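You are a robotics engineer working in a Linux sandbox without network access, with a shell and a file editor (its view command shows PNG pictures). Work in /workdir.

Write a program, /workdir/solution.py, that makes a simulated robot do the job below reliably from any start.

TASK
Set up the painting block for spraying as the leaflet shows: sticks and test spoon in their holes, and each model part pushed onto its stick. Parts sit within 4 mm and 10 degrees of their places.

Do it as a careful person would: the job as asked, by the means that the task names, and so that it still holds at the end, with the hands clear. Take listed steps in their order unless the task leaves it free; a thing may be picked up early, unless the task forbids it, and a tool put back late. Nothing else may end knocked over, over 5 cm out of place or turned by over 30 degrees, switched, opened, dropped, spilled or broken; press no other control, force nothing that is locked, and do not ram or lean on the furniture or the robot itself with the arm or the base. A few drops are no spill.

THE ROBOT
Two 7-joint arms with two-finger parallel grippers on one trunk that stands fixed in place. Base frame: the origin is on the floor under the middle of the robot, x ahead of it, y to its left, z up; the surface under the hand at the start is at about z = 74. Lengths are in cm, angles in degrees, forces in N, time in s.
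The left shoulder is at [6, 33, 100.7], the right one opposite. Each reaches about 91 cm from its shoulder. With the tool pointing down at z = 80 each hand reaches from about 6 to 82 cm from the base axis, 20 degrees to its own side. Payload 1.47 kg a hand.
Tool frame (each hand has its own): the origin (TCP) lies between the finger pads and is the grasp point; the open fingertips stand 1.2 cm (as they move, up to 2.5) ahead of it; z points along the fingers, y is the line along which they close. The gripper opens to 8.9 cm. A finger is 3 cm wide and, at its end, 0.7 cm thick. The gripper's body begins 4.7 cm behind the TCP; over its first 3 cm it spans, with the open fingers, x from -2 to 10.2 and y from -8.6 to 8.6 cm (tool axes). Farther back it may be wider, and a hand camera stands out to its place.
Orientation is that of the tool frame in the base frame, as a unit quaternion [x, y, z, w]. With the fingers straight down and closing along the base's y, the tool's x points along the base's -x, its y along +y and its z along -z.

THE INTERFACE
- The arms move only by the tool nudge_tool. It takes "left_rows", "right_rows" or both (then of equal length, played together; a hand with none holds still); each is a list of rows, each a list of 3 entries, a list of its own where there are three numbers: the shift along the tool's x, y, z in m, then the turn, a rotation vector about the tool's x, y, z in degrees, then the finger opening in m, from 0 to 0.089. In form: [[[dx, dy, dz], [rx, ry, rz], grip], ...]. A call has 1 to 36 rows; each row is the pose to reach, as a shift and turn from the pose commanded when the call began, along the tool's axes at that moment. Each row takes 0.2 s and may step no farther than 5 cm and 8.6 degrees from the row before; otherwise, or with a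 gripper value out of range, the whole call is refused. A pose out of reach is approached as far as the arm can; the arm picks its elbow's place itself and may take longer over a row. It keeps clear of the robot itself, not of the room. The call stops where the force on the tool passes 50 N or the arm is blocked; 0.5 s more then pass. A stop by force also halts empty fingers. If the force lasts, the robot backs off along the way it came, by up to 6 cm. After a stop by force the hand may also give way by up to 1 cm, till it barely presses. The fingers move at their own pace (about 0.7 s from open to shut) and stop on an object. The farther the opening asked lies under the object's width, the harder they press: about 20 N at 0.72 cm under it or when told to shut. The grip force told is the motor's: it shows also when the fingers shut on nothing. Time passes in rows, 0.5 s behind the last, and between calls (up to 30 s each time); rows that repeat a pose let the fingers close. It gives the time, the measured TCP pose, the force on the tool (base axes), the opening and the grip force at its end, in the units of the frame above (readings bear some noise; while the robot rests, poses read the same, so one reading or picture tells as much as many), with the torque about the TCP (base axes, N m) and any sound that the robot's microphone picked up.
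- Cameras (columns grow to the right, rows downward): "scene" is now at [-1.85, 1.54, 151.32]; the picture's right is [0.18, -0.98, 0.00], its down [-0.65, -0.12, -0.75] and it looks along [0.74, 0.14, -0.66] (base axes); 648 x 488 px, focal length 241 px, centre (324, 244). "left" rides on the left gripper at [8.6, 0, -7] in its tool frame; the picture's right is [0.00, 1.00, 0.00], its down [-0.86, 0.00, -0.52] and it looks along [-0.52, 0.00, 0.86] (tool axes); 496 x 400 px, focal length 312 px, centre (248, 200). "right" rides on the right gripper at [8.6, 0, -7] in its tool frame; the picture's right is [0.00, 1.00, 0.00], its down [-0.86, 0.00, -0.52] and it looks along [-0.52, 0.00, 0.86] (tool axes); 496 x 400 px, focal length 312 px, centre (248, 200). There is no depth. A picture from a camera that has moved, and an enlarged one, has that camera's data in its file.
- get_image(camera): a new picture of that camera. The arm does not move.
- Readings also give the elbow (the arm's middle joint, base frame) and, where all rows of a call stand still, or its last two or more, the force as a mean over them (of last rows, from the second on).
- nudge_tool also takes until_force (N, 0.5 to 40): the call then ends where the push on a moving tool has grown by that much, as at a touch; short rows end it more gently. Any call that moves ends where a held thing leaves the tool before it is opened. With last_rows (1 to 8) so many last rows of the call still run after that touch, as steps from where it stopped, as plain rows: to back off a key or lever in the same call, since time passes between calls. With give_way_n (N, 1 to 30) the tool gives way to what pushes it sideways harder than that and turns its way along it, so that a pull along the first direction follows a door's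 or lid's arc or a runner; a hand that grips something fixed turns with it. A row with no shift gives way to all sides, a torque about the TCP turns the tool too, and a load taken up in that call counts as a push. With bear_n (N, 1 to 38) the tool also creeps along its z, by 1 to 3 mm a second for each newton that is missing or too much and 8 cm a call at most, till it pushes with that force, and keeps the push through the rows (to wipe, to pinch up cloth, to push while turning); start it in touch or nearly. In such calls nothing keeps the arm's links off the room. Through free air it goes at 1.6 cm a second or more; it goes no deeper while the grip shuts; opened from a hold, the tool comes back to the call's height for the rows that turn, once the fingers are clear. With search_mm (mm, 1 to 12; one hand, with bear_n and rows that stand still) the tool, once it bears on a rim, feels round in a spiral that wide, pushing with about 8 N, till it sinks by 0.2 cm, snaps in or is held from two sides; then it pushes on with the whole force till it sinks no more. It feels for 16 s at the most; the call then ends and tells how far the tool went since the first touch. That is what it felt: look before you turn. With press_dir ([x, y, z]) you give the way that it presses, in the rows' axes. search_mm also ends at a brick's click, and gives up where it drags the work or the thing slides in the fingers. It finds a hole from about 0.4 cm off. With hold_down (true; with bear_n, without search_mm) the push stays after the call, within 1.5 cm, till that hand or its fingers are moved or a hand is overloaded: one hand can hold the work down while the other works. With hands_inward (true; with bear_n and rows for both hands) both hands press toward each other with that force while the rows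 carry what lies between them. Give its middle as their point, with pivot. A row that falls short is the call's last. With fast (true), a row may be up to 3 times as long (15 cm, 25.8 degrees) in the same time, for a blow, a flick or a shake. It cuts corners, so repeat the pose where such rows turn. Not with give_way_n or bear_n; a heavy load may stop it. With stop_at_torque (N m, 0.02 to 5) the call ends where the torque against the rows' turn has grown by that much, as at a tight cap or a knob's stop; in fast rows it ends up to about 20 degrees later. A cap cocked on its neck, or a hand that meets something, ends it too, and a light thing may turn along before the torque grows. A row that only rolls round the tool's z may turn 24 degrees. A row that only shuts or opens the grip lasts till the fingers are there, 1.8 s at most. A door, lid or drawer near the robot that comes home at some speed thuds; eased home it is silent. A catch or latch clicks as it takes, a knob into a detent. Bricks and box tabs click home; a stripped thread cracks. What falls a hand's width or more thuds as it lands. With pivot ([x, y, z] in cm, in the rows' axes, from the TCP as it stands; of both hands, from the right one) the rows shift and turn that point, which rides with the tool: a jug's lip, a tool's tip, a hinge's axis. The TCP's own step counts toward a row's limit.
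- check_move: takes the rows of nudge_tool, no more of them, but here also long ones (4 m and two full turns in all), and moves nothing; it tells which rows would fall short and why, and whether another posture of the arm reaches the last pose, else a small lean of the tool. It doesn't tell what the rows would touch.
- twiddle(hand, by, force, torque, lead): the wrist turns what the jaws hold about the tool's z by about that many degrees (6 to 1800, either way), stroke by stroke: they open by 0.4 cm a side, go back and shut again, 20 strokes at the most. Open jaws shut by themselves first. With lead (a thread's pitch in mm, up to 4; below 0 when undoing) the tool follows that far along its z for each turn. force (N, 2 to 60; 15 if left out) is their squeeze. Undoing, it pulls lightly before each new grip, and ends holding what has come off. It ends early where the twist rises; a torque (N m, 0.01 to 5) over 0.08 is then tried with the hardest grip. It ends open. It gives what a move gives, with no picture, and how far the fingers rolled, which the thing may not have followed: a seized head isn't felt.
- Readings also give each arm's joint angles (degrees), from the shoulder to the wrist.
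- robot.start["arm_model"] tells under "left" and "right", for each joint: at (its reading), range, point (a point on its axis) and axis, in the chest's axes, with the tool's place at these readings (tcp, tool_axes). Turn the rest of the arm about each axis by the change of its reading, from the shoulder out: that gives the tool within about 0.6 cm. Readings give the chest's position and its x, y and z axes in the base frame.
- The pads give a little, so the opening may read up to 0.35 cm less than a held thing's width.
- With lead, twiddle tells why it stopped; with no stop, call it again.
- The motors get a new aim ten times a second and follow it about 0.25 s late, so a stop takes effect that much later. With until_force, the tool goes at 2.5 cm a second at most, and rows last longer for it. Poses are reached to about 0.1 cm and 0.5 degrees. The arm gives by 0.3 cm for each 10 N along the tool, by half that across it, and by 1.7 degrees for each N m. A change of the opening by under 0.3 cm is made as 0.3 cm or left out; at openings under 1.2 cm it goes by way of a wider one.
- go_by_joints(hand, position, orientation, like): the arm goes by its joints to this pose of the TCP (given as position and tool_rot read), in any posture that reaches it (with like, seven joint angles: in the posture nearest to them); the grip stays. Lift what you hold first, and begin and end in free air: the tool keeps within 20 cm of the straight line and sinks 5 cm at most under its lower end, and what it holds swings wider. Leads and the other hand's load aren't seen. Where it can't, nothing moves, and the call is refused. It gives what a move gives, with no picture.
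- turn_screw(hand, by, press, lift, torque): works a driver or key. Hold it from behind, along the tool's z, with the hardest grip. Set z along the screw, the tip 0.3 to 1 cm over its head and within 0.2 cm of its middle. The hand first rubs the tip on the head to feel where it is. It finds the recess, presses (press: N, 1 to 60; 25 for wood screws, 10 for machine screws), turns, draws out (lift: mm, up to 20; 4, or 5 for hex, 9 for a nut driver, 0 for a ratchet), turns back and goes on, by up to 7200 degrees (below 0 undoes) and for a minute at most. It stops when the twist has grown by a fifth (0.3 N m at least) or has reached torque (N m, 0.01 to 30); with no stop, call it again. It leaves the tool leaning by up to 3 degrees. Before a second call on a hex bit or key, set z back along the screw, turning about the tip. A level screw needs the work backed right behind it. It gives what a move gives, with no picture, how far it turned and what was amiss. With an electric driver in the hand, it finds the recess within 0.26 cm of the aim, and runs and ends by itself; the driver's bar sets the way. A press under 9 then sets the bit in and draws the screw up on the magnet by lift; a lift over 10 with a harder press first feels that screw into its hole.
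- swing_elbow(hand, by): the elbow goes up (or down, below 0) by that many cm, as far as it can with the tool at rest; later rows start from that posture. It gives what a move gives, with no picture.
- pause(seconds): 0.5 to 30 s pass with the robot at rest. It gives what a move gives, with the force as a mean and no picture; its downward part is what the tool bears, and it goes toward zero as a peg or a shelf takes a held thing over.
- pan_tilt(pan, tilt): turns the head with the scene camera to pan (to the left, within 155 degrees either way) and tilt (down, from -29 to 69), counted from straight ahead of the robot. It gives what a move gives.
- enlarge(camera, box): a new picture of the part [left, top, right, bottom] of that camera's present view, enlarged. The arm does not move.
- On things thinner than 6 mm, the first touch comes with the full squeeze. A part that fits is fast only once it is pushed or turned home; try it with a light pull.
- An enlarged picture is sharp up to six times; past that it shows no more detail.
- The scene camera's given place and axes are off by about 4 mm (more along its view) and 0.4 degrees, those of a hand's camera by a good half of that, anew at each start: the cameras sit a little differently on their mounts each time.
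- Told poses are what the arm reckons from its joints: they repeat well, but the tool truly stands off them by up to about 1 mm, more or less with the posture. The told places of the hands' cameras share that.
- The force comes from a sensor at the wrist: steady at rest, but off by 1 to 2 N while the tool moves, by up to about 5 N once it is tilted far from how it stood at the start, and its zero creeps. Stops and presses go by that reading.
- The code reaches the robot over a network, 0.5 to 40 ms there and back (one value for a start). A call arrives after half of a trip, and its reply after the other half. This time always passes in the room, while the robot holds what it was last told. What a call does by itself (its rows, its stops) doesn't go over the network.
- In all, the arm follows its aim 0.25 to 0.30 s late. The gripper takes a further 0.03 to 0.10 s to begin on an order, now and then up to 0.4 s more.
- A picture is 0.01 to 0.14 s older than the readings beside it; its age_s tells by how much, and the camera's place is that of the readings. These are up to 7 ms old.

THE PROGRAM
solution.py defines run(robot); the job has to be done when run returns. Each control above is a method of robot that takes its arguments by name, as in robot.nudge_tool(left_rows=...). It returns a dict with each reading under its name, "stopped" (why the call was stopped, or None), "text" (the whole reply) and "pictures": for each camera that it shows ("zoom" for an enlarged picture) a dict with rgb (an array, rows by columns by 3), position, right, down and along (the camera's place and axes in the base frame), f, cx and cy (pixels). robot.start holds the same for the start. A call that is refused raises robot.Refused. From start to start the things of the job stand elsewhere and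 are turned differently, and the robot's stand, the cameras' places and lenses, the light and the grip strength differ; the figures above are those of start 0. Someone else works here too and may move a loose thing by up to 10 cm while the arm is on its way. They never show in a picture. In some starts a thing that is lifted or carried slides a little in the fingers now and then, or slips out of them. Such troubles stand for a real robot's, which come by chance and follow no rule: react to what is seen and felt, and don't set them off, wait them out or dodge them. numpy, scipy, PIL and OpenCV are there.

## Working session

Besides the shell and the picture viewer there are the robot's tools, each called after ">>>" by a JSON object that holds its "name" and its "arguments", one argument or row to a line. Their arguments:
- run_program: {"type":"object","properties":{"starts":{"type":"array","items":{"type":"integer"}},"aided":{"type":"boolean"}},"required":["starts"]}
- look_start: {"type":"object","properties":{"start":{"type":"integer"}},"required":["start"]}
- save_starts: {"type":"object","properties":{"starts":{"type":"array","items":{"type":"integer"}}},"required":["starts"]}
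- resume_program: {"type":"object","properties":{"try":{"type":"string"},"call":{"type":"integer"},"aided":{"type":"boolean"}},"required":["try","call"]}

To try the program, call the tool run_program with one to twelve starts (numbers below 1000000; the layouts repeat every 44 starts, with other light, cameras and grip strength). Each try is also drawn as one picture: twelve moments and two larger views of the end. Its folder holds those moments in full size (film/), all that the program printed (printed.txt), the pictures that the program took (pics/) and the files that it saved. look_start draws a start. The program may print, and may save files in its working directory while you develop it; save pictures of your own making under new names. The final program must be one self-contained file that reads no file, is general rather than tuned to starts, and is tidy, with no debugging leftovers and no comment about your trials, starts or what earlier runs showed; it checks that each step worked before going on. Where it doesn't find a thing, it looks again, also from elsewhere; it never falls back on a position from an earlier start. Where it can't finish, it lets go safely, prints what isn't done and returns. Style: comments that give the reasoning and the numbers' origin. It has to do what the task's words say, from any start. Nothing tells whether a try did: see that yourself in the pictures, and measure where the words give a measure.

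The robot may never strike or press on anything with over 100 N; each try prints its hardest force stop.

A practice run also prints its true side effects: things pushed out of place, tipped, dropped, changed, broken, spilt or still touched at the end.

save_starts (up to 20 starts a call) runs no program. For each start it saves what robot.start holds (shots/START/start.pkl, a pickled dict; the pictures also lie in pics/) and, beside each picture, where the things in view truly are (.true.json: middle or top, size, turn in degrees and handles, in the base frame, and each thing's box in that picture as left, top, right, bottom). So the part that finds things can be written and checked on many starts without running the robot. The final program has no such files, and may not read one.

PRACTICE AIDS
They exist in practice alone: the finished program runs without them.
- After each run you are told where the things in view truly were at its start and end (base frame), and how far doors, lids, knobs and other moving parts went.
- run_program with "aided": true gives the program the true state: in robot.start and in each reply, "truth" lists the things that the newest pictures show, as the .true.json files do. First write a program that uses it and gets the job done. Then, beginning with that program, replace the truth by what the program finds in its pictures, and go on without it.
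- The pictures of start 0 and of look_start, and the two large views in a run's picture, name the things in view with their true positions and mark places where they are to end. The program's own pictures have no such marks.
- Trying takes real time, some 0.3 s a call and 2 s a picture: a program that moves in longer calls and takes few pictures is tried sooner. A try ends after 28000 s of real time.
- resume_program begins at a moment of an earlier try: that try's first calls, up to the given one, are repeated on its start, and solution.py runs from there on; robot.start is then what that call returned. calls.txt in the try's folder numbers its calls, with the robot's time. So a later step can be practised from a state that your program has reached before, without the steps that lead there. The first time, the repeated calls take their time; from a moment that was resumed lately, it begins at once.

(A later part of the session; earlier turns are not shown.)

View /tmp/m.png

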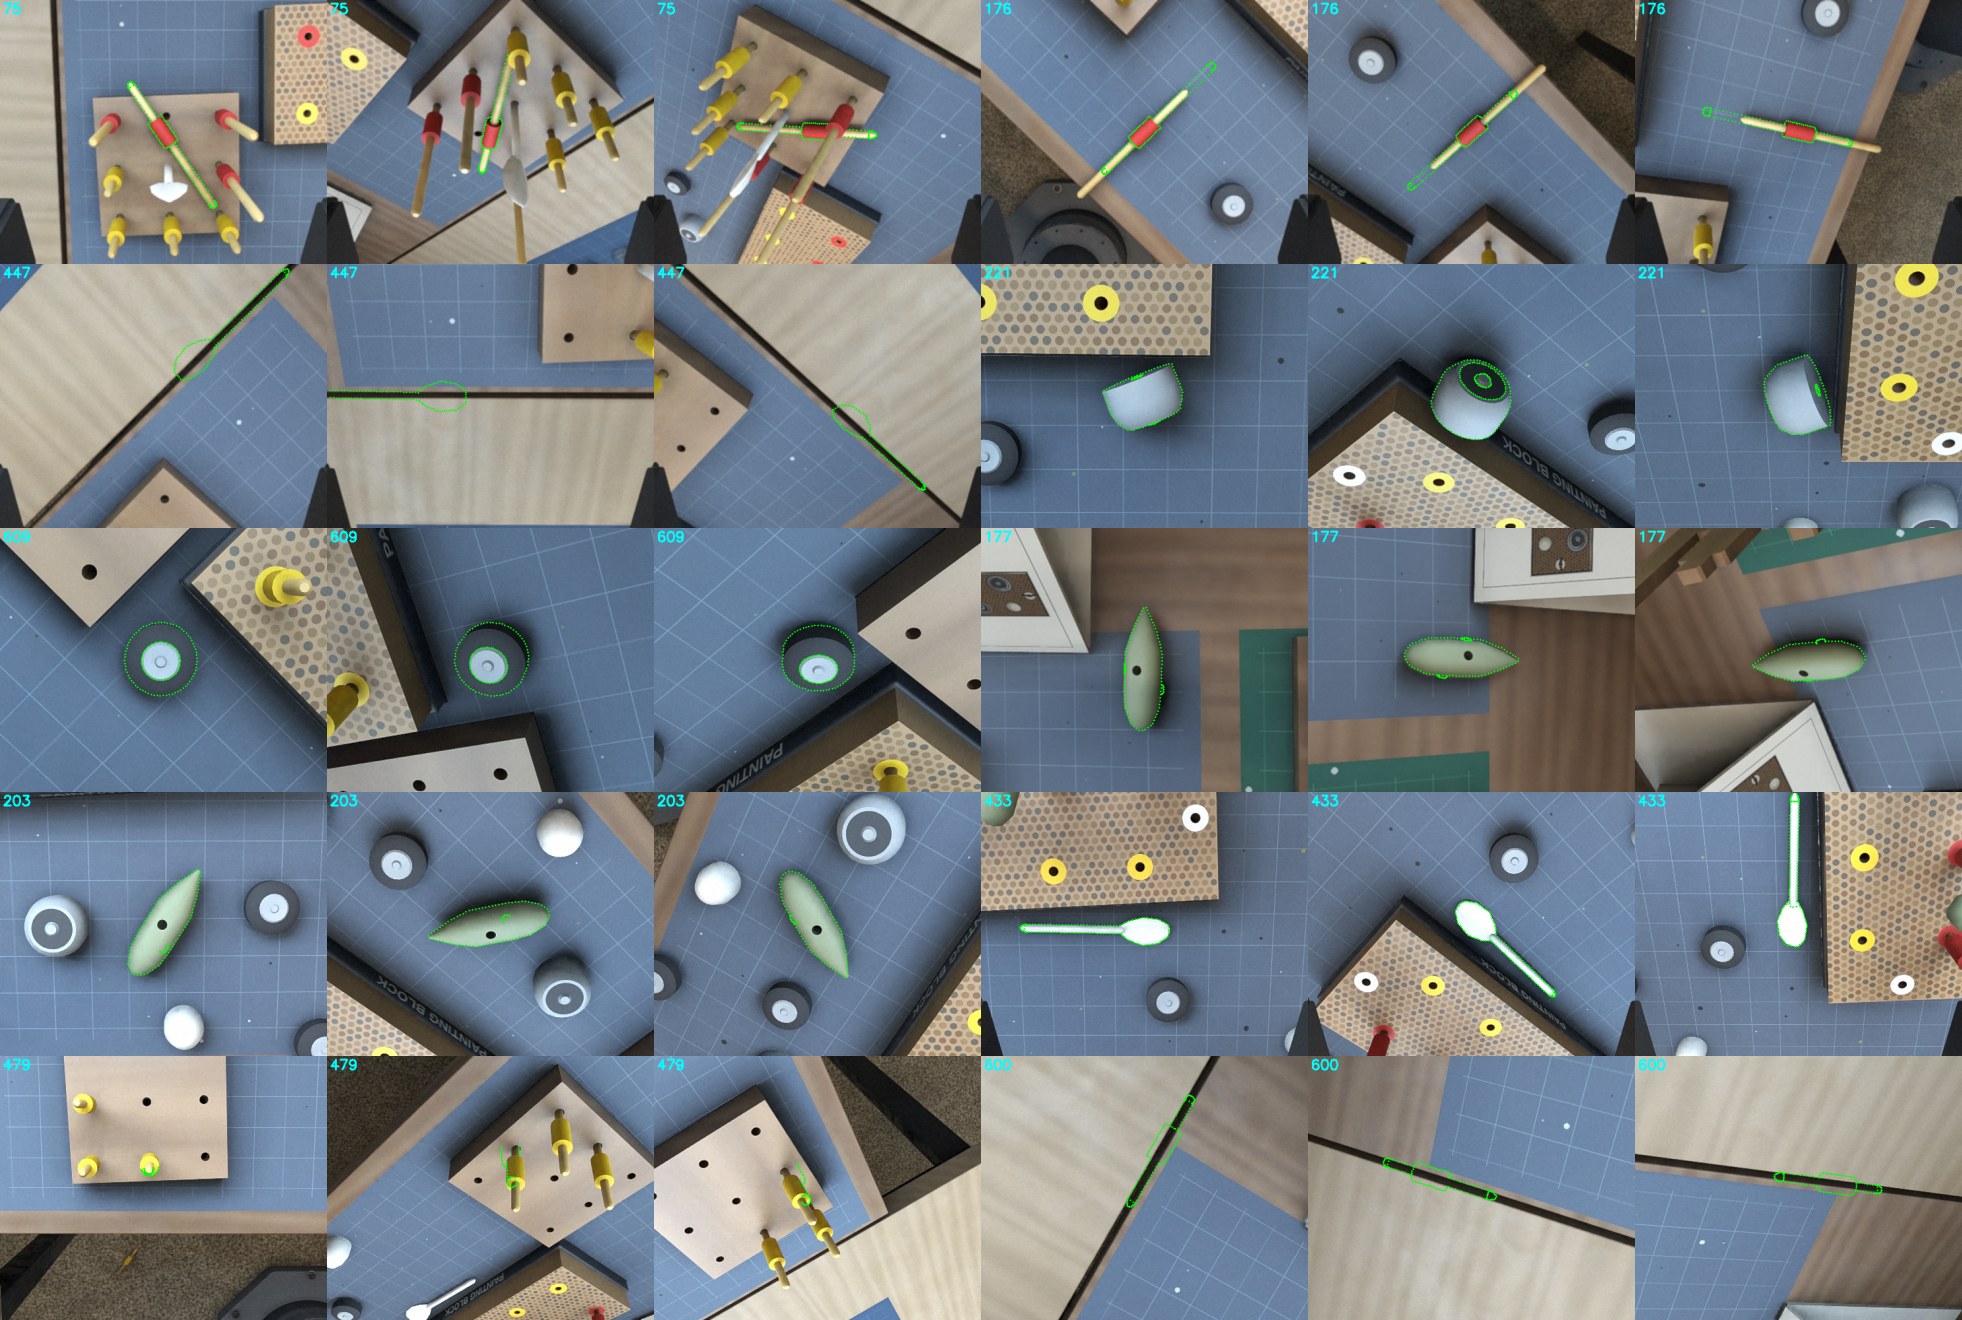

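```bash
cd /workdir/dev && wc -l src/*.py && cat src/10_shapes.py src/20_vision.py
```

```text
  269 src/10_shapes.py
  287 src/20_vision.py
  163 src/30_find.py
   80 src/40_room.py
  253 src/50_arm.py
  110 src/60_plan.py
  421 src/70_bench.py
  308 src/80_job.py
 1891 total
"""Sets up the painting block for spraying, in the order of its leaflet.

Things are found by fitting the outlines of simple solid models to the pictures:
roughly with the head camera, finely with the camera of the hand that works.
Lengths are in cm, angles in degrees, forces in N; a pose is a 4 x 4 matrix.
"""
import copy
import functools
import itertools
from collections import Counter, namedtuple

import cv2
import numpy as np
from scipy.spatial import ConvexHull
from scipy.spatial.transform import Rotation

TABLE = 74.0  # height of the work surface, from the robot's description
X, Y, Z = np.eye(3)


# --------------------------------------------------------------------- poses

def shift(by):
    by = np.asarray(by, float)
    pose = np.zeros(by.shape[:-1] + (4, 4)) + np.eye(4)
    pose[..., :3, 3] = by
    return pose


def turn(axis, degrees=1.0):
    vector = np.asarray(degrees, float)[..., None] * axis
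    pose = shift(0 * vector)
    matrices = Rotation.from_rotvec(vector.reshape(-1, 3), degrees=True).as_matrix()
    pose[..., :3, :3] = matrices.reshape(vector.shape + (3,))
    return pose


def motion(values):
    """The pose for a shift and a rotation vector, given as six numbers."""
    return shift(values[:3]) @ turn(values[3:6])


def upright(x, y, z, yaw=0.0):
    return shift([x, y, z]) @ turn(Z, yaw)


def about(point, change):
    """A change of pose, with its turn taken about a point."""
    return shift(point) @ change @ shift(-point)


def apply(pose, points):
    """Points given in a pose's frame, in the frame that the pose is given in."""
    return np.asarray(points, float) @ pose[:3, :3].T + pose[:3, 3]


def origin(pose):
    return pose[..., :3, 3]


def yaw_of(pose):
    return np.degrees(np.arctan2(pose[1, 0], pose[0, 0]))


def lean_of(pose):
    return np.degrees(np.arccos(np.clip(pose[2, 2], -1, 1)))


def stands(pose):
    return lean_of(pose) < 20


def rotvec(pose):
    return Rotation.from_matrix(pose[..., :3, :3]).as_rotvec(degrees=True)


def wrap(degrees):
    return (degrees + 180) % 360 - 180


def length(vectors):
    return np.linalg.norm(vectors, axis=-1)


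inverse = np.linalg.inv


# -------------------------------------------------------------------- shapes
# All sizes of the things were measured in enlarged pictures of them.

class Solid:
    """A convex piece of a thing. Its tone is a key of TONES, or 'mask' if it only hides others."""

    def __init__(self, points, tone=None):
        hull = ConvexHull(points)
        self.points = hull.points[hull.vertices]
        self.planes = np.unique(hull.equations.round(5), axis=0)
        self.middle = (self.points.min(0) + self.points.max(0)) / 2
        self.radius = length(self.points - self.middle).max()
        self.tone = tone


def lathe(profile, tone=None, pose=np.eye(4)):
    """The solid that a list of (height, radius) sweeps round the z axis."""
    angles = np.radians(np.arange(0, 360, 15))
    points = [(r * np.cos(a), r * np.sin(a), h) for h, r in profile for a in angles]
    return Solid(apply(pose, points), tone)


def rod(radius, bottom, top, tone=None, at=(0, 0)):
    return lathe([(bottom, radius), (top, radius)], tone, shift([*at, 0]))


def box(xs, ys, zs, tone=None):
    return Solid(list(itertools.product(xs, ys, zs)), tone)


def stick_solids(top, colour):
    """The ends are pieces of their own, so that they weigh enough in a fit."""
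    return [rod(.65, 3.6, 6.0, colour), rod(.3, .4, top - .4, 'wood'),
            lathe([(0, .13), (.36, .3), (.5, .3)], 'wood'),
            lathe([(top - .5, .3), (top - .15, .3), (top, .2)], 'wood')]


def spoon_solids():
    sections = ((7.7, .33, .04, -.22), (8.3, .8, .18, -.27), (9.4, 1.2, .28, -.35),
                (10.65, 1.03, .26, -.31), (11.42, .48, .09, -.2))  # height, half width, rim, keel
    bowl = [(side * x, y, h) for h, w, rim, keel in sections
            for x, y in ((w, rim), (w, rim - .1), (0, keel)) for side in (1, -1)]
    return [Solid(bowl, 'grey'), rod(.3, .4, 8.0, 'grey'), lathe([(0, .13), (.36, .3), (.5, .3)], 'grey')]


def hole_marks(at, top, ring=None):
    """The mouth of a hole, and the coloured ring round it."""
    return [rod(.31, top + .01, top + .02, 'dark', at)] + ([rod(.86, top, top + .01, ring, at)] if ring else [])


# A way to hold a thing: the point between the pads, the width there, the lowest height that the
# pads may cover, how much less it is liked, and the turn from closing along the thing's y.
Hold = namedtuple('Hold', 'point width floor cost spin', defaults=(0, 0))


class Kind:
    """A kind of thing. Its frame has the origin at the middle of its lower end and z up; a tank's
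    tail and the width of the spoon's bowl lie along x. Its first solid is its bulk.

    `falls` are the turns (axis, degrees) in which it may come to rest; `socket` is how deep
    a stick goes into it, None for what goes into a hole itself."""

    def __init__(self, name, solids, holds, falls, socket=None, keyed=False):
        self.name, self.holds, self.socket, self.keyed = name, holds, socket, keyed
        self.solids = solids + (hole_marks((0, 0), solids[0].points[:, 2].min() - .02) if socket else [])
        self.points = np.vstack([solid.points for solid in solids])
        self.height = self.points[:, 2].max()
        self.size = 2 * length(self.points - self.height / 2 * Z).max()
        self.stances = [self.settled(turn(*fall) @ shift(-solids[0].middle * Z), 0) for fall in falls]
        self.flat_stances = [stance for stance, (_, angle) in zip(self.stances, falls) if angle % 90 == 0]

    def lowest(self, pose):
        """The height of the lowest point. A tank has a flat to stand on, which its solid leaves out."""
        return pose[2, 3] if stands(pose) else apply(pose, self.points)[:, 2].min()

    def on_end(self, pose):
        """Whether it is round and has its axis upright, so that its turn doesn't matter."""
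        return not self.keyed and abs(pose[2, 2]) > .94

    def settled(self, pose, level):
        return shift((level - self.lowest(pose)) * Z) @ pose


SHAFT = .6
BY_COLLAR, BY_FOOT = Hold(5.3 * Z, 1.3, 3.0, 5), Hold(1.6 * Z, SHAFT, 1.6)  # the foot is for a stick that lies
ENDS_AND_SIDE = ((Y, 0), (Y, 90), (Y, 180))
SLANTS = (0, *range(20, 161, 10))  # a long thing may drop into a hole, lean on something or lie flat

TALL = Kind('tall stick', stick_solids(12.5, 'red'),
            [Hold(8.9 * Z, SHAFT, 8.4), Hold(9.5 * Z, SHAFT, 6.3, 3), BY_COLLAR, BY_FOOT],
            [(Y, a) for a in SLANTS])
SHORT = Kind('short stick', stick_solids(8.5, 'yellow'),
             [Hold(7.1 * Z, SHAFT, 6.25), Hold(7.3 * Z, SHAFT, 6.6, .7), Hold(7.45 * Z, SHAFT, 6.95, 1.4),
              BY_COLLAR, BY_FOOT], [(Y, a) for a in SLANTS])
SPOON = Kind('test spoon', spoon_solids(),
             [Hold(9.6 * Z, .63, 8.3), Hold(10 * Z, .63, 9.1, 1.6), Hold(10.4 * Z, .63, 9.95, 3.3),
              Hold(9.6 * Z, 2.35, 8.3, 4, 90), Hold(9.6 * Z, 2.35, 7, 6, 90), Hold(5.3 * Z, SHAFT, 3.0, 9, 90)],
             [(side * X, a) for a in SLANTS for side in (1, -1)][1:], keyed=True)
TANK = Kind('drop tank', [
    lathe([(-3.85, .21), (-3.45, .7), (-2.5, 1.08), (-1.43, 1.17), (1.06, 1.17), (2.53, .73), (3.88, .12)],
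          'olive', shift(1.06 * Z) @ turn(Y, 90)),
    rod(.28, 2.1, 2.35, None, (-1.27, 0))],
    [Hold(1.06 * Z + x * X, 2.32, .2, 3 * abs(x)) for x in (0, -1.1, 1.1)] + [Hold(1.06 * Z, 7.73, .15, 7, 90)],
    [(X, roll) for roll in range(0, 360, 30)], 1.57, keyed=True)
COWLING = Kind('cowling', [
    lathe([(0, 1.9), (1.52, 1.9), (2.3, 1.48)], 'grey'),
    rod(1.25, 2.3, 2.31, 'dark'),
    lathe([(2.3, .44), (2.5, .3)], 'white')], [Hold(.9 * Z, 3.8, .2)], ENDS_AND_SIDE, 1.53)
WHEEL = Kind('wheel', [
    lathe([(0, 1.3), (.28, 1.7), (1.17, 1.7), (1.47, 1.3)], 'dark'),
    lathe([(1.47, .9), (1.57, .8)], 'white')], [Hold(.72 * Z, 3.4, .2)], ENDS_AND_SIDE, 1.18)
SPINNER = Kind('spinner', [
    lathe([(0, 1.3), (1.12, 1.3), (2.0, 1.0), (2.66, .5), (2.8, .08)], 'white')],
    [Hold(.7 * Z, 2.6, .2)], ((Y, 0), (Y, 90), (Y, 108)), 1.53)
PARTS = (TANK, COWLING, WHEEL, SPINNER)
KINDS = (TALL, SHORT, SPOON) + PARTS

# The block's frame: origin on the table under its middle, x toward the white hole.
BLOCK_TOP, BLOCK_HOLE_DEPTH = 3.6, 2.8
RED_HOLES = [(u, 3.0) for u in (-10.0, -4.2, 1.6, 7.4)]
YELLOW_HOLES = [(u, -3.0) for u, _ in RED_HOLES]
WHITE_HOLE = (11.2, 0.0)
RINGS = ([(at, 'red') for at in RED_HOLES] + [(at, 'yellow') for at in YELLOW_HOLES]
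         + [(WHITE_HOLE, 'white')])
BLOCK = [box((-12.9, 12.9), (-5.7, 5.7), (0, 1.6), 'dark'),
         box((-12.6, 12.6), (-5.4, 5.4), (1.6, BLOCK_TOP), 'wood')]
BLOCK += [mark for at, tone in RINGS for mark in hole_marks(at, BLOCK_TOP, tone)]

# The stand holds the sticks and the spoon in 3 x 3 holes.
STAND_TOP, STAND_HOLE_DEPTH, PITCH = 2.6, 2.0, 4.2
STAND_HOLES = ([(TALL, (PITCH * i, PITCH * j)) for i, j in ((1, 0), (1, 1), (0, 1), (-1, 1))]
               + [(SHORT, (PITCH * i, PITCH * j)) for i, j in ((1, -1), (0, -1), (-1, -1), (-1, 0))]
               + [(SPOON, (0, 0))])
STAND = [box((-6, 6), (-6, 6), (0, STAND_TOP - .02)),
         box((-6, 6), (-6, 6), (STAND_TOP - .02, STAND_TOP))]
STAND += [mark for _, at in STAND_HOLES for mark in hole_marks(at, STAND_TOP)]

# The leaflet is an A3 card that leans back by 30 degrees; origin at the middle of its foot.
LEAFLET = [Solid(apply(turn(Y, 30), box((0, .1), (-21, 21), (0, 29.7)).points), 'white')]


# The hand, in the tool frame. Its camera's place is that of the robot's description.
WIDE = 8.88
HAND_CAMERA = np.array([[0, -.8557, -.5175, 8.6], [1, 0, 0, 0], [0, -.5175, .8557, -7], [0, 0, 0, 1]])
DOWN = np.diag([-1.0, 1, -1, 1])
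PAD_HALF, PAD_CORNER, PAD_THICK, TIP, PALM = 1.6, .4, .7, 2.5, -4.7


def fingertip(opening):
    """How far the fingertips stand ahead of the TCP: they swing back as they open."""
    return np.interp(opening, (2.5, 5, WIDE), (TIP, 2.4, 1.2))


def finger_boxes(opening):
    """(xs, ys, zs) of the pad, its backing, the knuckle and the links of both fingers."""
    tip, half = fingertip(opening), opening / 2
    pieces = [(PAD_HALF, (half, half + PAD_THICK), (tip - 3.75, tip)),
              (.85, (half + PAD_THICK, half + 1.2), (tip - 3.75, tip - 1)),
              (1.4, (half + .3, half + 1.7), (tip - 5.4, tip - 3.6)),
              (.8, (half + .3, half + 3.4), (tip - 6.0, tip - 4.8)),
              (.8, (half + .3, min(half + 5, 8.6)), (-8, tip - 6.0))]
    return [((-x, x), sorted(side * y for y in ys), zs) for x, ys, zs in pieces for side in (1, -1)]


BODY_BOXES = [((-2, 2.7), (-5.1, 5.1), (-8, PALM)), ((-3.5, 3.7), (-5.1, 5.1), (-15, -8)),
              ((-5.5, -3), (-1.7, 1.7), (-11.6, -8)), ((3.5, 8), (-1.2, 1.2), (-12, -8.5)),
              ((7.3, 10.8), (-1.3, 1.3), (-9.6, -6.3))]


def open_fingertips():
    """The exact ends of the wide open fingers: a plate with round corners under a smaller rubber
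    pad. Masks cover where they join the rest of the hand."""
    layers = ((0, .12, .27), (.2, 0, .37), (.69, 0, .37))  # depth, inset, corner radius
    solids = []
    for side in (1, -1):
        points = [(end * (1.58 - inset - r + r * np.cos(a)), side * (WIDE / 2 + depth), z)
                  for depth, inset, r in layers for end in (1, -1) for a in np.radians([0, 30, 60, 90])
                  for z in (-2.4, 1.2 - inset - r + r * np.sin(a))]
        solids += [Solid(points, 'dark'),
                   box((-1.7, 1.7), (4.4 * side, 5.3 * side), (-2.6, -1.6), 'mask'),
                   box((-1.7, 1.7), (4.6 * side, 5.3 * side), (-2.6, -.3), 'mask')]
    return solids


# ------------------------------------------------------------------ pictures

def ramp(value, low, high):
    return np.clip((value - low) / (high - low), 0, 1)


def greyness(rg, gb):
    return ramp(np.hypot(rg, gb), .55, .35)


# How well a spot suits a colour, from 0 to 1, given log(R/G), log(G/B) and the log of how
# much brighter it is than the other side of the edge. Ratios don't depend on the exposure,
# and the ramps are wide enough for the cameras' colour casts.
TONES = {
    None: lambda rg, gb, step: 1 + 0 * rg,
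    'red': lambda rg, gb, step: ramp(rg - np.maximum(gb, 0), .12, .3),
    'yellow': lambda rg, gb, step: ramp(gb - 1.5 * np.abs(rg), .05, .3),
    'wood': lambda rg, gb, step: ramp(rg + gb, 0, .15),
    'olive': lambda rg, gb, step: ramp(gb - rg, .08, .2) * ramp(gb, -.04, .06) * ramp(rg, -.55, -.35),
    'white': lambda rg, gb, step: greyness(rg, gb) * ramp(step, -.25, .2),
    'grey': lambda rg, gb, step: greyness(rg, gb),
    'dark': lambda rg, gb, step: ramp(step, 0, -.2),
}


class Camera:
    """A pinhole camera. `hiding` lists the (solids, pose) that may cover things from it."""

    def __init__(self, pose, f, centre, size, hiding=()):
        self.pose, self.f, self.hiding = pose, f, list(hiding)
        self.centre, self.size = np.asarray(centre, float), np.asarray(size)
        self.eye, self.axes = origin(pose), pose[:3, :3].T

    def project(self, points):
        local = (points - self.eye) @ self.axes.T
        return self.centre + self.f * local[..., :2] / np.maximum(local[..., 2:], .5)

    def scale(self, point):
        """Pixels per cm at a point."""
        return self.f / max((point - self.eye) @ self.axes[2], .5)

    def on_plane(self, pixels, point, normal=Z):
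        rays = (pixels - self.centre) / self.f @ self.axes[:2] + self.axes[2]
        return self.eye + rays * ((point - self.eye) @ normal / (rays @ normal))[..., None]

    def shows(self, pixels):
        return np.all((pixels >= 3) & (pixels <= self.size - 3), axis=-1)


class View(Camera):
    """A picture with the camera that took it."""

    def __init__(self, raw, pose, f, centre, hiding=()):
        super().__init__(pose, f, centre, raw.shape[1::-1], hiding)
        self.raw = raw
        self.rgb = cv2.GaussianBlur(raw.astype(np.float32), (0, 0), .7)

    @classmethod
    def of(cls, picture, mount=np.eye(4)):
        """`mount` leads from the camera's told pose to its true one."""
        pose = shift(picture['position'])
        pose[:3, :3] = np.transpose([picture['right'], picture['down'], picture['along']])
        return cls(np.ascontiguousarray(picture['rgb']), pose @ mount, picture['f'],
                   (picture['cx'], picture['cy']))

    def shrunk(self, factor):
        if factor > .8:
            return self
        raw = cv2.resize(self.raw, None, fx=factor, fy=factor, interpolation=cv2.INTER_AREA)
        return View(raw, self.pose, self.f * factor, self.centre * factor, self.hiding)

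    def moved(self, change):
        """The same picture, had the camera and all that it saw stood elsewhere."""
        hiding = [(solids, change @ pose) for solids, pose in self.hiding]
        return View(self.raw, change @ self.pose, self.f, self.centre, hiding)

    def behind(self, bodies):
        view = copy.copy(self)
        view.hiding = self.hiding + bodies
        return view

    def sample(self, pixels):
        """The colours at a 2-d array of places in the picture (a pixel's middle is at +0.5)."""
        return cv2.remap(self.rgb, (pixels - .5).astype(np.float32), None, cv2.INTER_LINEAR,
                         borderMode=cv2.BORDER_REPLICATE)


def ratios(rgb):
    logs = np.log(rgb + 8)  # the offset keeps the grain of dark areas from counting as colour
    return logs[..., 0] - logs[..., 1], logs[..., 1] - logs[..., 2], logs.mean(-1)


def contrast(change, rgb):
    """The size of a change of colour. Hue counts more than brightness, which shading alters."""
    r, g, b = np.moveaxis(change, -1, 0)
    size = np.sqrt(((r + g + b) / 3) ** 2 + 3 * (r - g) ** 2 + 3 * (g - b) ** 2)
    return size / (rgb.mean(-1) + 40)


def covered(eye, points, bodies):
    """Which points lie behind or inside one of the (solids, pose), seen from the eye."""
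    hidden = np.zeros(len(points), bool)
    for solids, pose in bodies:
        back = inverse(pose)
        start, rays = apply(back, eye), (points - eye) @ back[:3, :3].T
        reach = length(rays)
        rays = rays / reach[:, None]
        for solid in solids:
            to_middle = solid.middle - start
            near = np.flatnonzero(to_middle @ to_middle - (rays @ to_middle) ** 2 < solid.radius ** 2)
            if len(near):
                # Clip each ray by the solid's faces, drawn in a little so that it can't hide itself.
                gap = solid.planes[:, :3] @ start + solid.planes[:, 3] + .004
                rate = rays[near] @ solid.planes[:, :3].T + 1e-9
                enter = np.where(rate < 0, -gap / rate, 0).max(1)
                leave = np.where(rate > 0, -gap / rate, np.inf).min(1)
                hidden[near] |= enter < np.minimum(leave, reach[near] - .05)
    return hidden


Outline = namedtuple('Outline', 'points pixels normals piece seen')


def outline(view, solids, pose):
    """Points along the visible outline of each solid, and the share of it that is in view."""
    points, normals, piece = [], [], []
    for index, solid in enumerate(solids):
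        if solid.tone == 'mask':
            continue
        corners = apply(pose, solid.points)
        pixels = view.project(corners)
        ring = cv2.convexHull(pixels.astype(np.float32), returnPoints=False)[:, 0]
        ring = np.append(ring, ring[0])
        sides = np.diff(pixels[ring], axis=0)
        run = np.append(0, np.cumsum(length(sides)))
        count = int(np.clip(4 * np.sqrt(run[-1]), 8, 120))  # small pieces get more than their share
        at = (np.arange(count) + .5) * run[-1] / count
        side = np.clip(np.searchsorted(run, at) - 1, 0, len(sides) - 1)
        size = length(sides[side])[:, None] + 1e-9
        part = (at - run[side])[:, None] / size
        points.append(corners[ring[side]] * (1 - part) + corners[ring[side + 1]] * part)
        normals.append(sides[side][:, ::-1] * [1, -1] / size)
        piece.append(np.full(count, index))
    points, normals, piece = map(np.concatenate, (points, normals, piece))
    pixels = view.project(points)
    outer = ~covered(view.eye, points, [(solids, pose)])
    keep = outer & view.shows(pixels) & ~covered(view.eye, points, view.hiding)
    return Outline(points[keep], pixels[keep], normals[keep], piece[keep],
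                   keep.sum() / max(outer.sum(), 1))


def support(view, solids, edge, moves=np.zeros((1, 2))):
    """For each move of an outline in the picture and each of its points: how clearly an edge
    runs there in the right direction with the right colour inside, from 0 to 1."""
    at = edge.pixels + moves[:, None]
    across, along = 1.6 * edge.normals, 1.6 * edge.normals[:, ::-1] * [1, -1]
    inner, outer = view.sample(at - across), view.sample(at + across)
    mean = (inner + outer) / 2
    clear = contrast(inner - outer, mean) - contrast(view.sample(at - along) - view.sample(at + along), mean)
    clear = np.maximum(clear, 0)
    result = clear / (clear + .08)  # .08 is a few times the grain
    rg, gb, light = ratios(inner)
    step = light - ratios(outer)[2]
    for index in np.unique(edge.piece):
        own = edge.piece == index
        result[:, own] *= TONES[solids[index].tone](rg[:, own], gb[:, own], step[:, own])
    return result


def in_sight(edge):
    """Whether enough of an outline is in view to judge by, from 0 to 1."""
    return max(ramp(edge.seen, .1, .4), ramp(len(edge.points), 60, 120))


def score(view, solids, pose):
    """How well a picture bears out a thing at a pose; a thing mostly out of view counts less."""
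    view = view.shrunk(20 / view.scale(origin(pose)))
    edge = outline(view, solids, pose)
    return support(view, solids, edge).mean() * in_sight(edge) if len(edge.points) else 0.0


def search(view, solids, poses, reach, normal=Z, detail=12):
    """Slides each pose up to `reach` along a plane, in a picture of `detail` pixels per cm;
    returns the best score and its pose."""
    view = view.shrunk(detail / view.scale(apply(poses[0], solids[0].middle)))
    best = (0.0, poses[0])
    for pose in poses:
        edge = outline(view, solids, pose)
        if len(edge.points) > 10:
            middle = apply(pose, solids[0].middle)
            steps = int(np.ceil(reach * view.scale(middle) / 2))
            moves = 2.0 * np.mgrid[-steps:steps + 1, -steps:steps + 1].reshape(2, -1).T
            scores = support(view, solids, edge, moves).mean(1) * in_sight(edge)
            if scores.max() > best[0]:
                moved = view.on_plane(view.project(middle) + moves[scores.argmax()], middle, normal)
                best = (scores.max(), shift(moved - middle) @ pose)
    return best


def edge_offsets(view, solids, edge, reach):
    """How far along its normal the likeliest edge lies from each outline point, and its weight."""
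    steps = np.arange(-np.ceil(reach) - 2.5, np.ceil(reach) + 2.6, .5)
    colours = view.sample(edge.pixels[:, None] + steps[:, None] * edge.normals[:, None])
    inner, outer, steps = colours[:, :-8], colours[:, 8:], steps[4:-4]
    strength = contrast(colours[:, 3:-5] - colours[:, 5:-3], colours.mean(1, keepdims=True))
    before, after = np.roll(strength, 1, 1), np.roll(strength, -1, 1)
    weight = (strength >= before) * (strength > after) * strength ** 2 / (strength ** 2 + .05 ** 2)
    weight[:, [0, -1]] = 0
    rg, gb, light = ratios(inner)
    step = light - ratios(outer)[2]
    for index in np.unique(edge.piece):
        own = edge.piece == index
        weight[own] *= .15 + .85 * TONES[solids[index].tone](rg[own], gb[own], step[own])
    pick = np.arange(len(weight)), (weight * np.exp(-(steps / reach) ** 2)).argmax(1)
    bend = np.maximum(2 * strength - before - after, 1e-6)[pick]
    return steps[pick[1]] + np.clip(.25 * (after - before)[pick] / bend, -.25, .25), weight[pick]


def adjust(scenes, state, spread, reach):
    """Draws outlines onto the edges within `reach` of them by changing a vector of unknowns.

    A scene is (view, solids, function from the unknowns to the solids' pose); `spread` tells
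    how far from zero each unknown is expected to be."""
    spread = np.maximum(spread, 1e-4)
    for narrowing in (1, 1, .6, .4, .25, .2):
        matrix, pull = np.diag(spread ** -2.0), -state / spread ** 2
        for view, solids, posed in scenes:
            pose = posed(state)
            edge = outline(view, solids, pose)
            if len(edge.points) < 10:
                continue
            scale = view.scale(edge.points.mean(0))
            window = max(reach * narrowing * scale, 1.5)
            offsets, weight = edge_offsets(view, solids, edge, window)
            # An edge is good to half a pixel and a model to 0.2 mm, but neighbouring points
            # share their errors, so about five of them count as one.
            weight /= 5 * (.5 ** 2 + (.02 * scale) ** 2) * (1 + (2.5 * offsets / window) ** 2)
            own = apply(inverse(pose), edge.points)
            slopes = np.array([((view.project(apply(posed(state + step), own)) - edge.pixels)
                                * edge.normals).sum(1) / .01 for step in .01 * np.eye(len(state))])
            matrix += (slopes * weight) @ slopes.T
            pull += (slopes * weight) @ offsets
        state = state + np.linalg.solve(matrix, pull)
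    return state


def fit(views, solids, pose, spread, frame=None, prior=None, reach=.3):
    """Refines a pose. `spread` is how far it may be from `prior`, along and about `frame`'s axes."""
    prior = pose if prior is None else prior
    frame = shift(origin(prior)) if frame is None else frame
    rest = inverse(frame) @ prior
    change = inverse(frame) @ pose @ inverse(rest)

    def posed(state):
        return frame @ motion(state) @ rest

    scenes = [(view, solids, posed) for view in views]
    return posed(adjust(scenes, np.append(origin(change), rotvec(change)), spread, reach))


def evidence(views, solids, pose):
    """A finer measure than score, to choose between fits: the share of the outline that has a clear
    edge within about 0.3 mm, over the quarter that chance gives. What is hidden earns nothing."""
    total = 0
    for view in views:
        edge = outline(view, solids, pose)
        if len(edge.points) >= 10:
            window = max(.05 * view.scale(edge.points.mean(0)), 1.5)
            offsets, weight = edge_offsets(view, solids, edge, window)
            total += (np.mean(weight * np.exp(-2 * (offsets / window) ** 2)) - .25) * edge.seen
    return total / len(views)


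def likeliest(views, solids, poses, count):
    return sorted(poses, key=lambda pose: -sum(score(view, solids, pose) for view in views))[:count]


def best_fit(views, solids, prior, spread, frame, starts):
    """Like fit, but from the likeliest few of several starts (motions in `frame`), since a fit
    may catch on the wrong side of a thin stick or on the dots of the cardboard."""
    poses = [frame @ motion(np.array(start, float)) @ inverse(frame) @ prior for start in starts]
    small = [view.shrunk(20 / view.scale(origin(prior))) for view in views]
    poses = [fit(views, solids, pose, spread, frame, prior, .15)
             for pose in [prior] + likeliest(small, solids, poses, 4)]
    return max(poses, key=lambda pose: evidence(views, solids, pose))
```

```bash
cd /workdir/dev && cat src/30_find.py src/40_room.py
```

```text
# ------------------------------------------------------------ finding things

ON_TABLE = (1, 1, .03, 0, 0, 10)  # spread for a thing that stands flat: it can only slide and turn
CELL = .2  # cell size of the maps of the table


def grid(xs, ys, height=0.0):
    cells = np.mgrid[xs[0]:xs[1]:CELL, ys[0]:ys[1]:CELL]
    return np.dstack([*cells, np.full(cells.shape[1:], TABLE + height)])


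def redrawn(view, points):
    """The picture as a map: the colours of a grid's points, and which of them are in view."""
    pixels = view.project(points)
    return view.sample(pixels), view.shows(pixels)


def find_mat(view):
    """The middle of the blue cutting mat (36 x 60) that lies most nearly ahead of the robot."""
    points = grid((15, 110), (-60, 80))
    rgb, shown = redrawn(view, points)
    rg, gb, _ = ratios(cv2.GaussianBlur(rgb, (0, 0), 1.5))
    blue = (shown & (rg + gb < -.12) & (gb < -.05)).astype(np.uint8)
    blue = cv2.morphologyEx(blue, cv2.MORPH_OPEN, np.ones((7, 7)))
    count, labels, stats, _ = cv2.connectedComponentsWithStats(blue)
    mats = []
    for label in range(1, count):
        if stats[label, cv2.CC_STAT_AREA] * CELL ** 2 > 700:
            own = points[labels == label]
            # The near and the right edge are the ones that nothing tall hides.
            near, right = np.percentile(own[:, :2], 1, axis=0)
            mats.append(np.array([near + 17.7, right + 29.2, TABLE]))
    return min(mats, key=lambda middle: abs(middle[1]), default=None)


def find_pattern(view, mat, spots, height):
    """The pose on the mat at which a pattern of coloured spots, all at one height, fits best."""
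    points = grid(mat[0] + np.array([-34, 38]), mat[1] + np.array([-44, 44]), height)
    rgb, shown = redrawn(view, points)
    maps = {}
    for tone in {tone for _, tone in spots}:
        suits = (TONES[tone](*ratios(rgb)) * shown).astype(np.float32)
        # A spot is more of its colour than its surroundings.
        maps[tone] = np.sqrt(np.maximum(cv2.GaussianBlur(suits, (0, 0), 2.5) - cv2.blur(suits, (21, 21)), 0))
    best = (-1, None)
    for yaw in range(0, 360, 3):
        total = 0
        for at, tone in spots:
            cells = np.round(apply(turn(Z, yaw), [*at, 0])[:2] / CELL).astype(int)
            total = total + np.roll(maps[tone], -cells, (0, 1))
        if total.max() > best[0]:
            best = (total.max(), upright(*points.reshape(-1, 3)[total.argmax(), :2], TABLE, yaw))
    return best[1]


def find_block(view, mat):
    pose = fit([view], BLOCK, find_pattern(view, mat, RINGS[:8], BLOCK_TOP), ON_TABLE, reach=.5)
    return score(view, BLOCK, pose), pose


def find_stand(view, mat):
    collars = [(at, kind.solids[0].tone) for kind, at in STAND_HOLES[:8]]
    height = STAND_TOP - STAND_HOLE_DEPTH + TALL.solids[0].middle[2]
    pose = fit([view], STAND[:2], find_pattern(view, mat, collars, height), ON_TABLE, reach=.5)
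    return score(view, STAND[:2], pose), pose


def find_leaflet(view, mat):
    """The leaflet stands along the far edge of the mat."""
    view = view.shrunk(3 / view.scale(mat))
    _, pose = search(view, LEAFLET, [shift(mat + 19 * X) @ turn(Z, a) for a in range(-8, 9)], 6)
    return fit([view], LEAFLET, pose, ON_TABLE, reach=1)


def odd_spots(view, surface):
    """The points of a grid over which something about as big as a part differs from its surroundings."""
    rgb, shown = redrawn(view, surface + Z)
    ground = cv2.medianBlur(rgb.astype(np.uint8), 45).astype(np.float32)
    odd = cv2.GaussianBlur((ramp(contrast(rgb - ground, ground), .1, .3) * shown).astype(np.float32), (0, 0), 4)
    points = surface[::2, ::2].reshape(-1, 3)
    odd = odd[::2, ::2].ravel() * ~covered(view.eye, points + Z, view.hiding)
    spots = []
    while odd.max() > .35 and len(spots) < 120:
        spots.append(points[odd.argmax()])
        odd[length(points - spots[-1]) < 2.4] = 0
    return spots


def headings(kind, stance):
    """A stance turned every way, in steps that move the thing's ends by about 1 cm."""
    return turn(Z, np.arange(0, 360, 360 if kind.on_end(stance) else 15 if kind.size < 8 else 8)) @ stance


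def find_loose(view, spots, kind, stances):
    """(score, pose) of whatever looks like a kind in one of the stances near one of the spots."""
    found = []
    for spot, stance in itertools.product(spots, stances):
        rough, pose = search(view, kind.solids, shift(spot) @ headings(kind, stance), 2, detail=8)
        if rough > .4:
            value, pose = refind(view, kind.solids, pose, 1, 0 if kind.on_end(pose) else 9)
            # Seen from afar, the spoon's bowl passes for a spinner that stands behind it.
            if not covered(view.eye, apply(pose, [kind.solids[0].middle]), view.hiding):
                found.append((value, pose))
    return sorted(found, key=lambda item: -item[0])


def find_fallen(views, kind, point):
    """The pose of a thing that has its bulk near a point, from pictures taken from several sides:
    the first tells on which ray it lies, the others where on that ray and in which stance."""
    solids, bulk = kind.solids, kind.solids[0].middle
    small = [view.shrunk(10 / view.scale(point)) for view in views]
    for reach in (4, 1):
        ray = (point - views[0].eye) / length(point - views[0].eye)
        along = shift(np.arange(-1.5 * reach, 1.5 * reach, .3)[:, None] * ray)
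        poses = []
        for stance in kind.stances:
            starts = shift(point - apply(stance, bulk)) @ headings(kind, stance)
            poses += likeliest(small[1:], solids, along @ search(small[0], solids, starts, reach)[1], 1)
        poses = [fit(views, solids, pose, (1, 1, 1, 10, 10, 10), shift(apply(pose, bulk)), reach=.4)
                 for pose in likeliest(small, solids, poses, 12 // reach)]
        pose = max(poses, key=lambda pose: evidence(views, solids, pose))
        point = apply(pose, bulk)
    if abs(pose[2, 2]) > .94:  # it stands on an end
        return about(point, turn(np.degrees(np.cross(pose[:3, 2], np.sign(pose[2, 2]) * Z)))) @ pose
    # As in its stances, a round thing is given a level y axis, along which the fingers can close.
    return pose if kind.keyed else pose @ turn(Z, np.degrees(np.arctan2(-pose[2, 1], -pose[2, 0])))


def find_mount(shots, block):
    """The true pose of a hand camera within its told one, and the block's pose.

    `shots` are (view, tool pose) with the open fingertips and the block in sight. The fingertips
    give the camera's place to a few tenths of a mm, the block from several sides its turn."""
    tips = open_fingertips()
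    scenes, guesses = [], []
    for view, tool in shots:
        near = View(view.raw, view.pose, view.f, view.centre)
        depths = [shift(view.axes[2] * depth) @ tool for depth in np.arange(-1.1, 1.2, .1)]
        _, found = search(near, tips, depths, .8, view.axes[2], 30)
        guesses.append(view.axes @ (origin(found) - origin(tool)))
        scenes.append((near, tips, lambda state, view=view, tool=tool: as_told(view, state) @ tool))
    state = np.append(np.median(guesses, 0), np.zeros(9))
    first = as_told(shots[0][0], state)
    block = inverse(first) @ refind(shots[0][0], BLOCK, first @ block, 3)[1]
    for view, _ in shots:
        scenes.append((view, BLOCK, lambda state, view=view: as_told(view, state) @ block @ motion(state[6:])))
    state = adjust(scenes, state, (.3, .3, .5, .25, .25, .25, 1, 1, .1, 0, 0, 2), .25)
    return inverse(motion(state)), block @ motion(state[6:])


def as_told(view, state):
    """How the room seems moved to a camera that is off its told pose by the first six unknowns."""
    return view.pose @ motion(state) @ inverse(view.pose)


def refind(view, solids, pose, reach, twist=0):
    """The score and pose of a thing that has slid by up to `reach` and turned by up to `twist`."""
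    turns = about(apply(pose, solids[0].middle), turn(Z, np.arange(-twist, twist + 1, 3)))
    _, pose = search(view, solids, turns @ pose, reach, detail=min(12, 50 / reach))
    pose = fit([view], solids, pose, ON_TABLE)
    return score(view, solids, pose), pose


# ------------------------------------------------------------ room for a hand
# A hand comes and goes from above, so an obstacle is a column from the table up to its top.

def columns(bodies):
    """Columns round the (solids, pose): middle, direction, half length and width, corner radius, top."""
    rows = []
    for solids, pose in bodies:
        for solid in solids:
            points = apply(pose, solid.points)
            rounded, top = len(points) > 8, points[:, 2].max()
            for depth, lower in ((.5, 0), (99, .4)) if rounded else ((99, 0),):  # round things taper upward
                middle, size, angle = cv2.minAreaRect(points[points[:, 2] > top - depth, :2].astype(np.float32))
                radius = rounded * min(size) / 2
                rows.append((*middle, np.radians(angle), size[0] / 2 - radius, size[1] / 2 - radius,
                             radius, top - lower))
    return rows


def beside(points, column):
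    """The level distance of points from a column."""
    x, y, angle, half_a, half_b, radius, _ = column
    dx, dy = points[..., 0] - x, points[..., 1] - y
    a = np.abs(dx * np.cos(angle) + dy * np.sin(angle)) - half_a
    b = np.abs(dy * np.cos(angle) - dx * np.sin(angle)) - half_b
    return np.sqrt(np.maximum(a, 0) ** 2 + np.maximum(b, 0) ** 2) - radius


def clearance(points, radii, obstacles, enough=2.0):
    """For each set of balls (sets by balls by 3), the least gap to the obstacles."""
    gaps, obstacles = np.full(len(points), enough), np.reshape(obstacles, (-1, 7))
    for first in range(0, len(radii), 50):  # a few neighbouring balls come near few columns
        some, radius = points[:, first:first + 50], radii[first:first + 50]
        low, high = some.min(1), some.max(1)
        reach = enough + radius.max()
        near = beside((low + high)[:, None] / 2, obstacles.T) < length((high - low)[:, None, :2]) / 2 + reach
        near &= low[:, 2:] < obstacles[:, 6] + reach
        for index in np.flatnonzero(near.any(0)):
            sets, column = near[:, index], obstacles[index]
            aside, over = np.maximum(beside(some[sets], column), 0), np.maximum(some[sets, :, 2] - column[6], 0)
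            gaps[sets] = np.minimum(gaps[sets], (np.sqrt(aside ** 2 + over ** 2) - radius).min(1))
    return gaps


@functools.lru_cache
def hand_solids(opening):
    return [box(*sides) for sides in finger_boxes(opening)]


@functools.lru_cache
def hand_balls(opening):
    """Balls over the hand's surface in the tool frame. Its bulk gets a margin, its fingers none."""
    points, radii = [], []
    for boxes, spacing, radius in ((finger_boxes(opening), .8, 0), (BODY_BOXES, 1.5, .3)):
        for sides in boxes:
            lines = [np.linspace(a, b, int(np.ceil((b - a) / spacing)) + 1) for a, b in sides]
            grid = np.array(list(itertools.product(*lines)))
            grid = grid[np.any((grid == grid.min(0)) | (grid == grid.max(0)), axis=1)]
            points.append(grid)
            radii.append(np.full(len(grid), float(radius)))
    return np.concatenate(points), np.concatenate(radii)


def spread_over(poses, points):
    """The points of a frame for each of many poses of it."""
    return points @ poses[:, :3, :3].transpose(0, 2, 1) + origin(poses)[:, None]


def leaflet_steps(pose):
    """A leaflet as a flight of steps, so that a hand may reach in before its slope."""
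    return [box((x, x + 1), (-21, 21), (0, (x + 1) * np.sqrt(3))) for x in range(15)], pose


def neighbouring_work(mat):
    """The paint rack kit on the right of the mat: bottles, the rack's base and steps, its leaflet."""
    kit = [box((-16, -2), (-70, -36.2), (0, 5.2)), box((-15.5, -2.5), (-70, -36.7), (0, 7.7)),
           box((-.3, 18.3), (-70, -35.7), (0, 1.2))]
    kit += [box((x, x + 3), (-70, -37.3), (0, 6.8 + .45 * x)) for x in range(0, 18, 3)]
    return [(kit, shift(mat)), leaflet_steps(shift(mat + [19, -63, 0]))]
```

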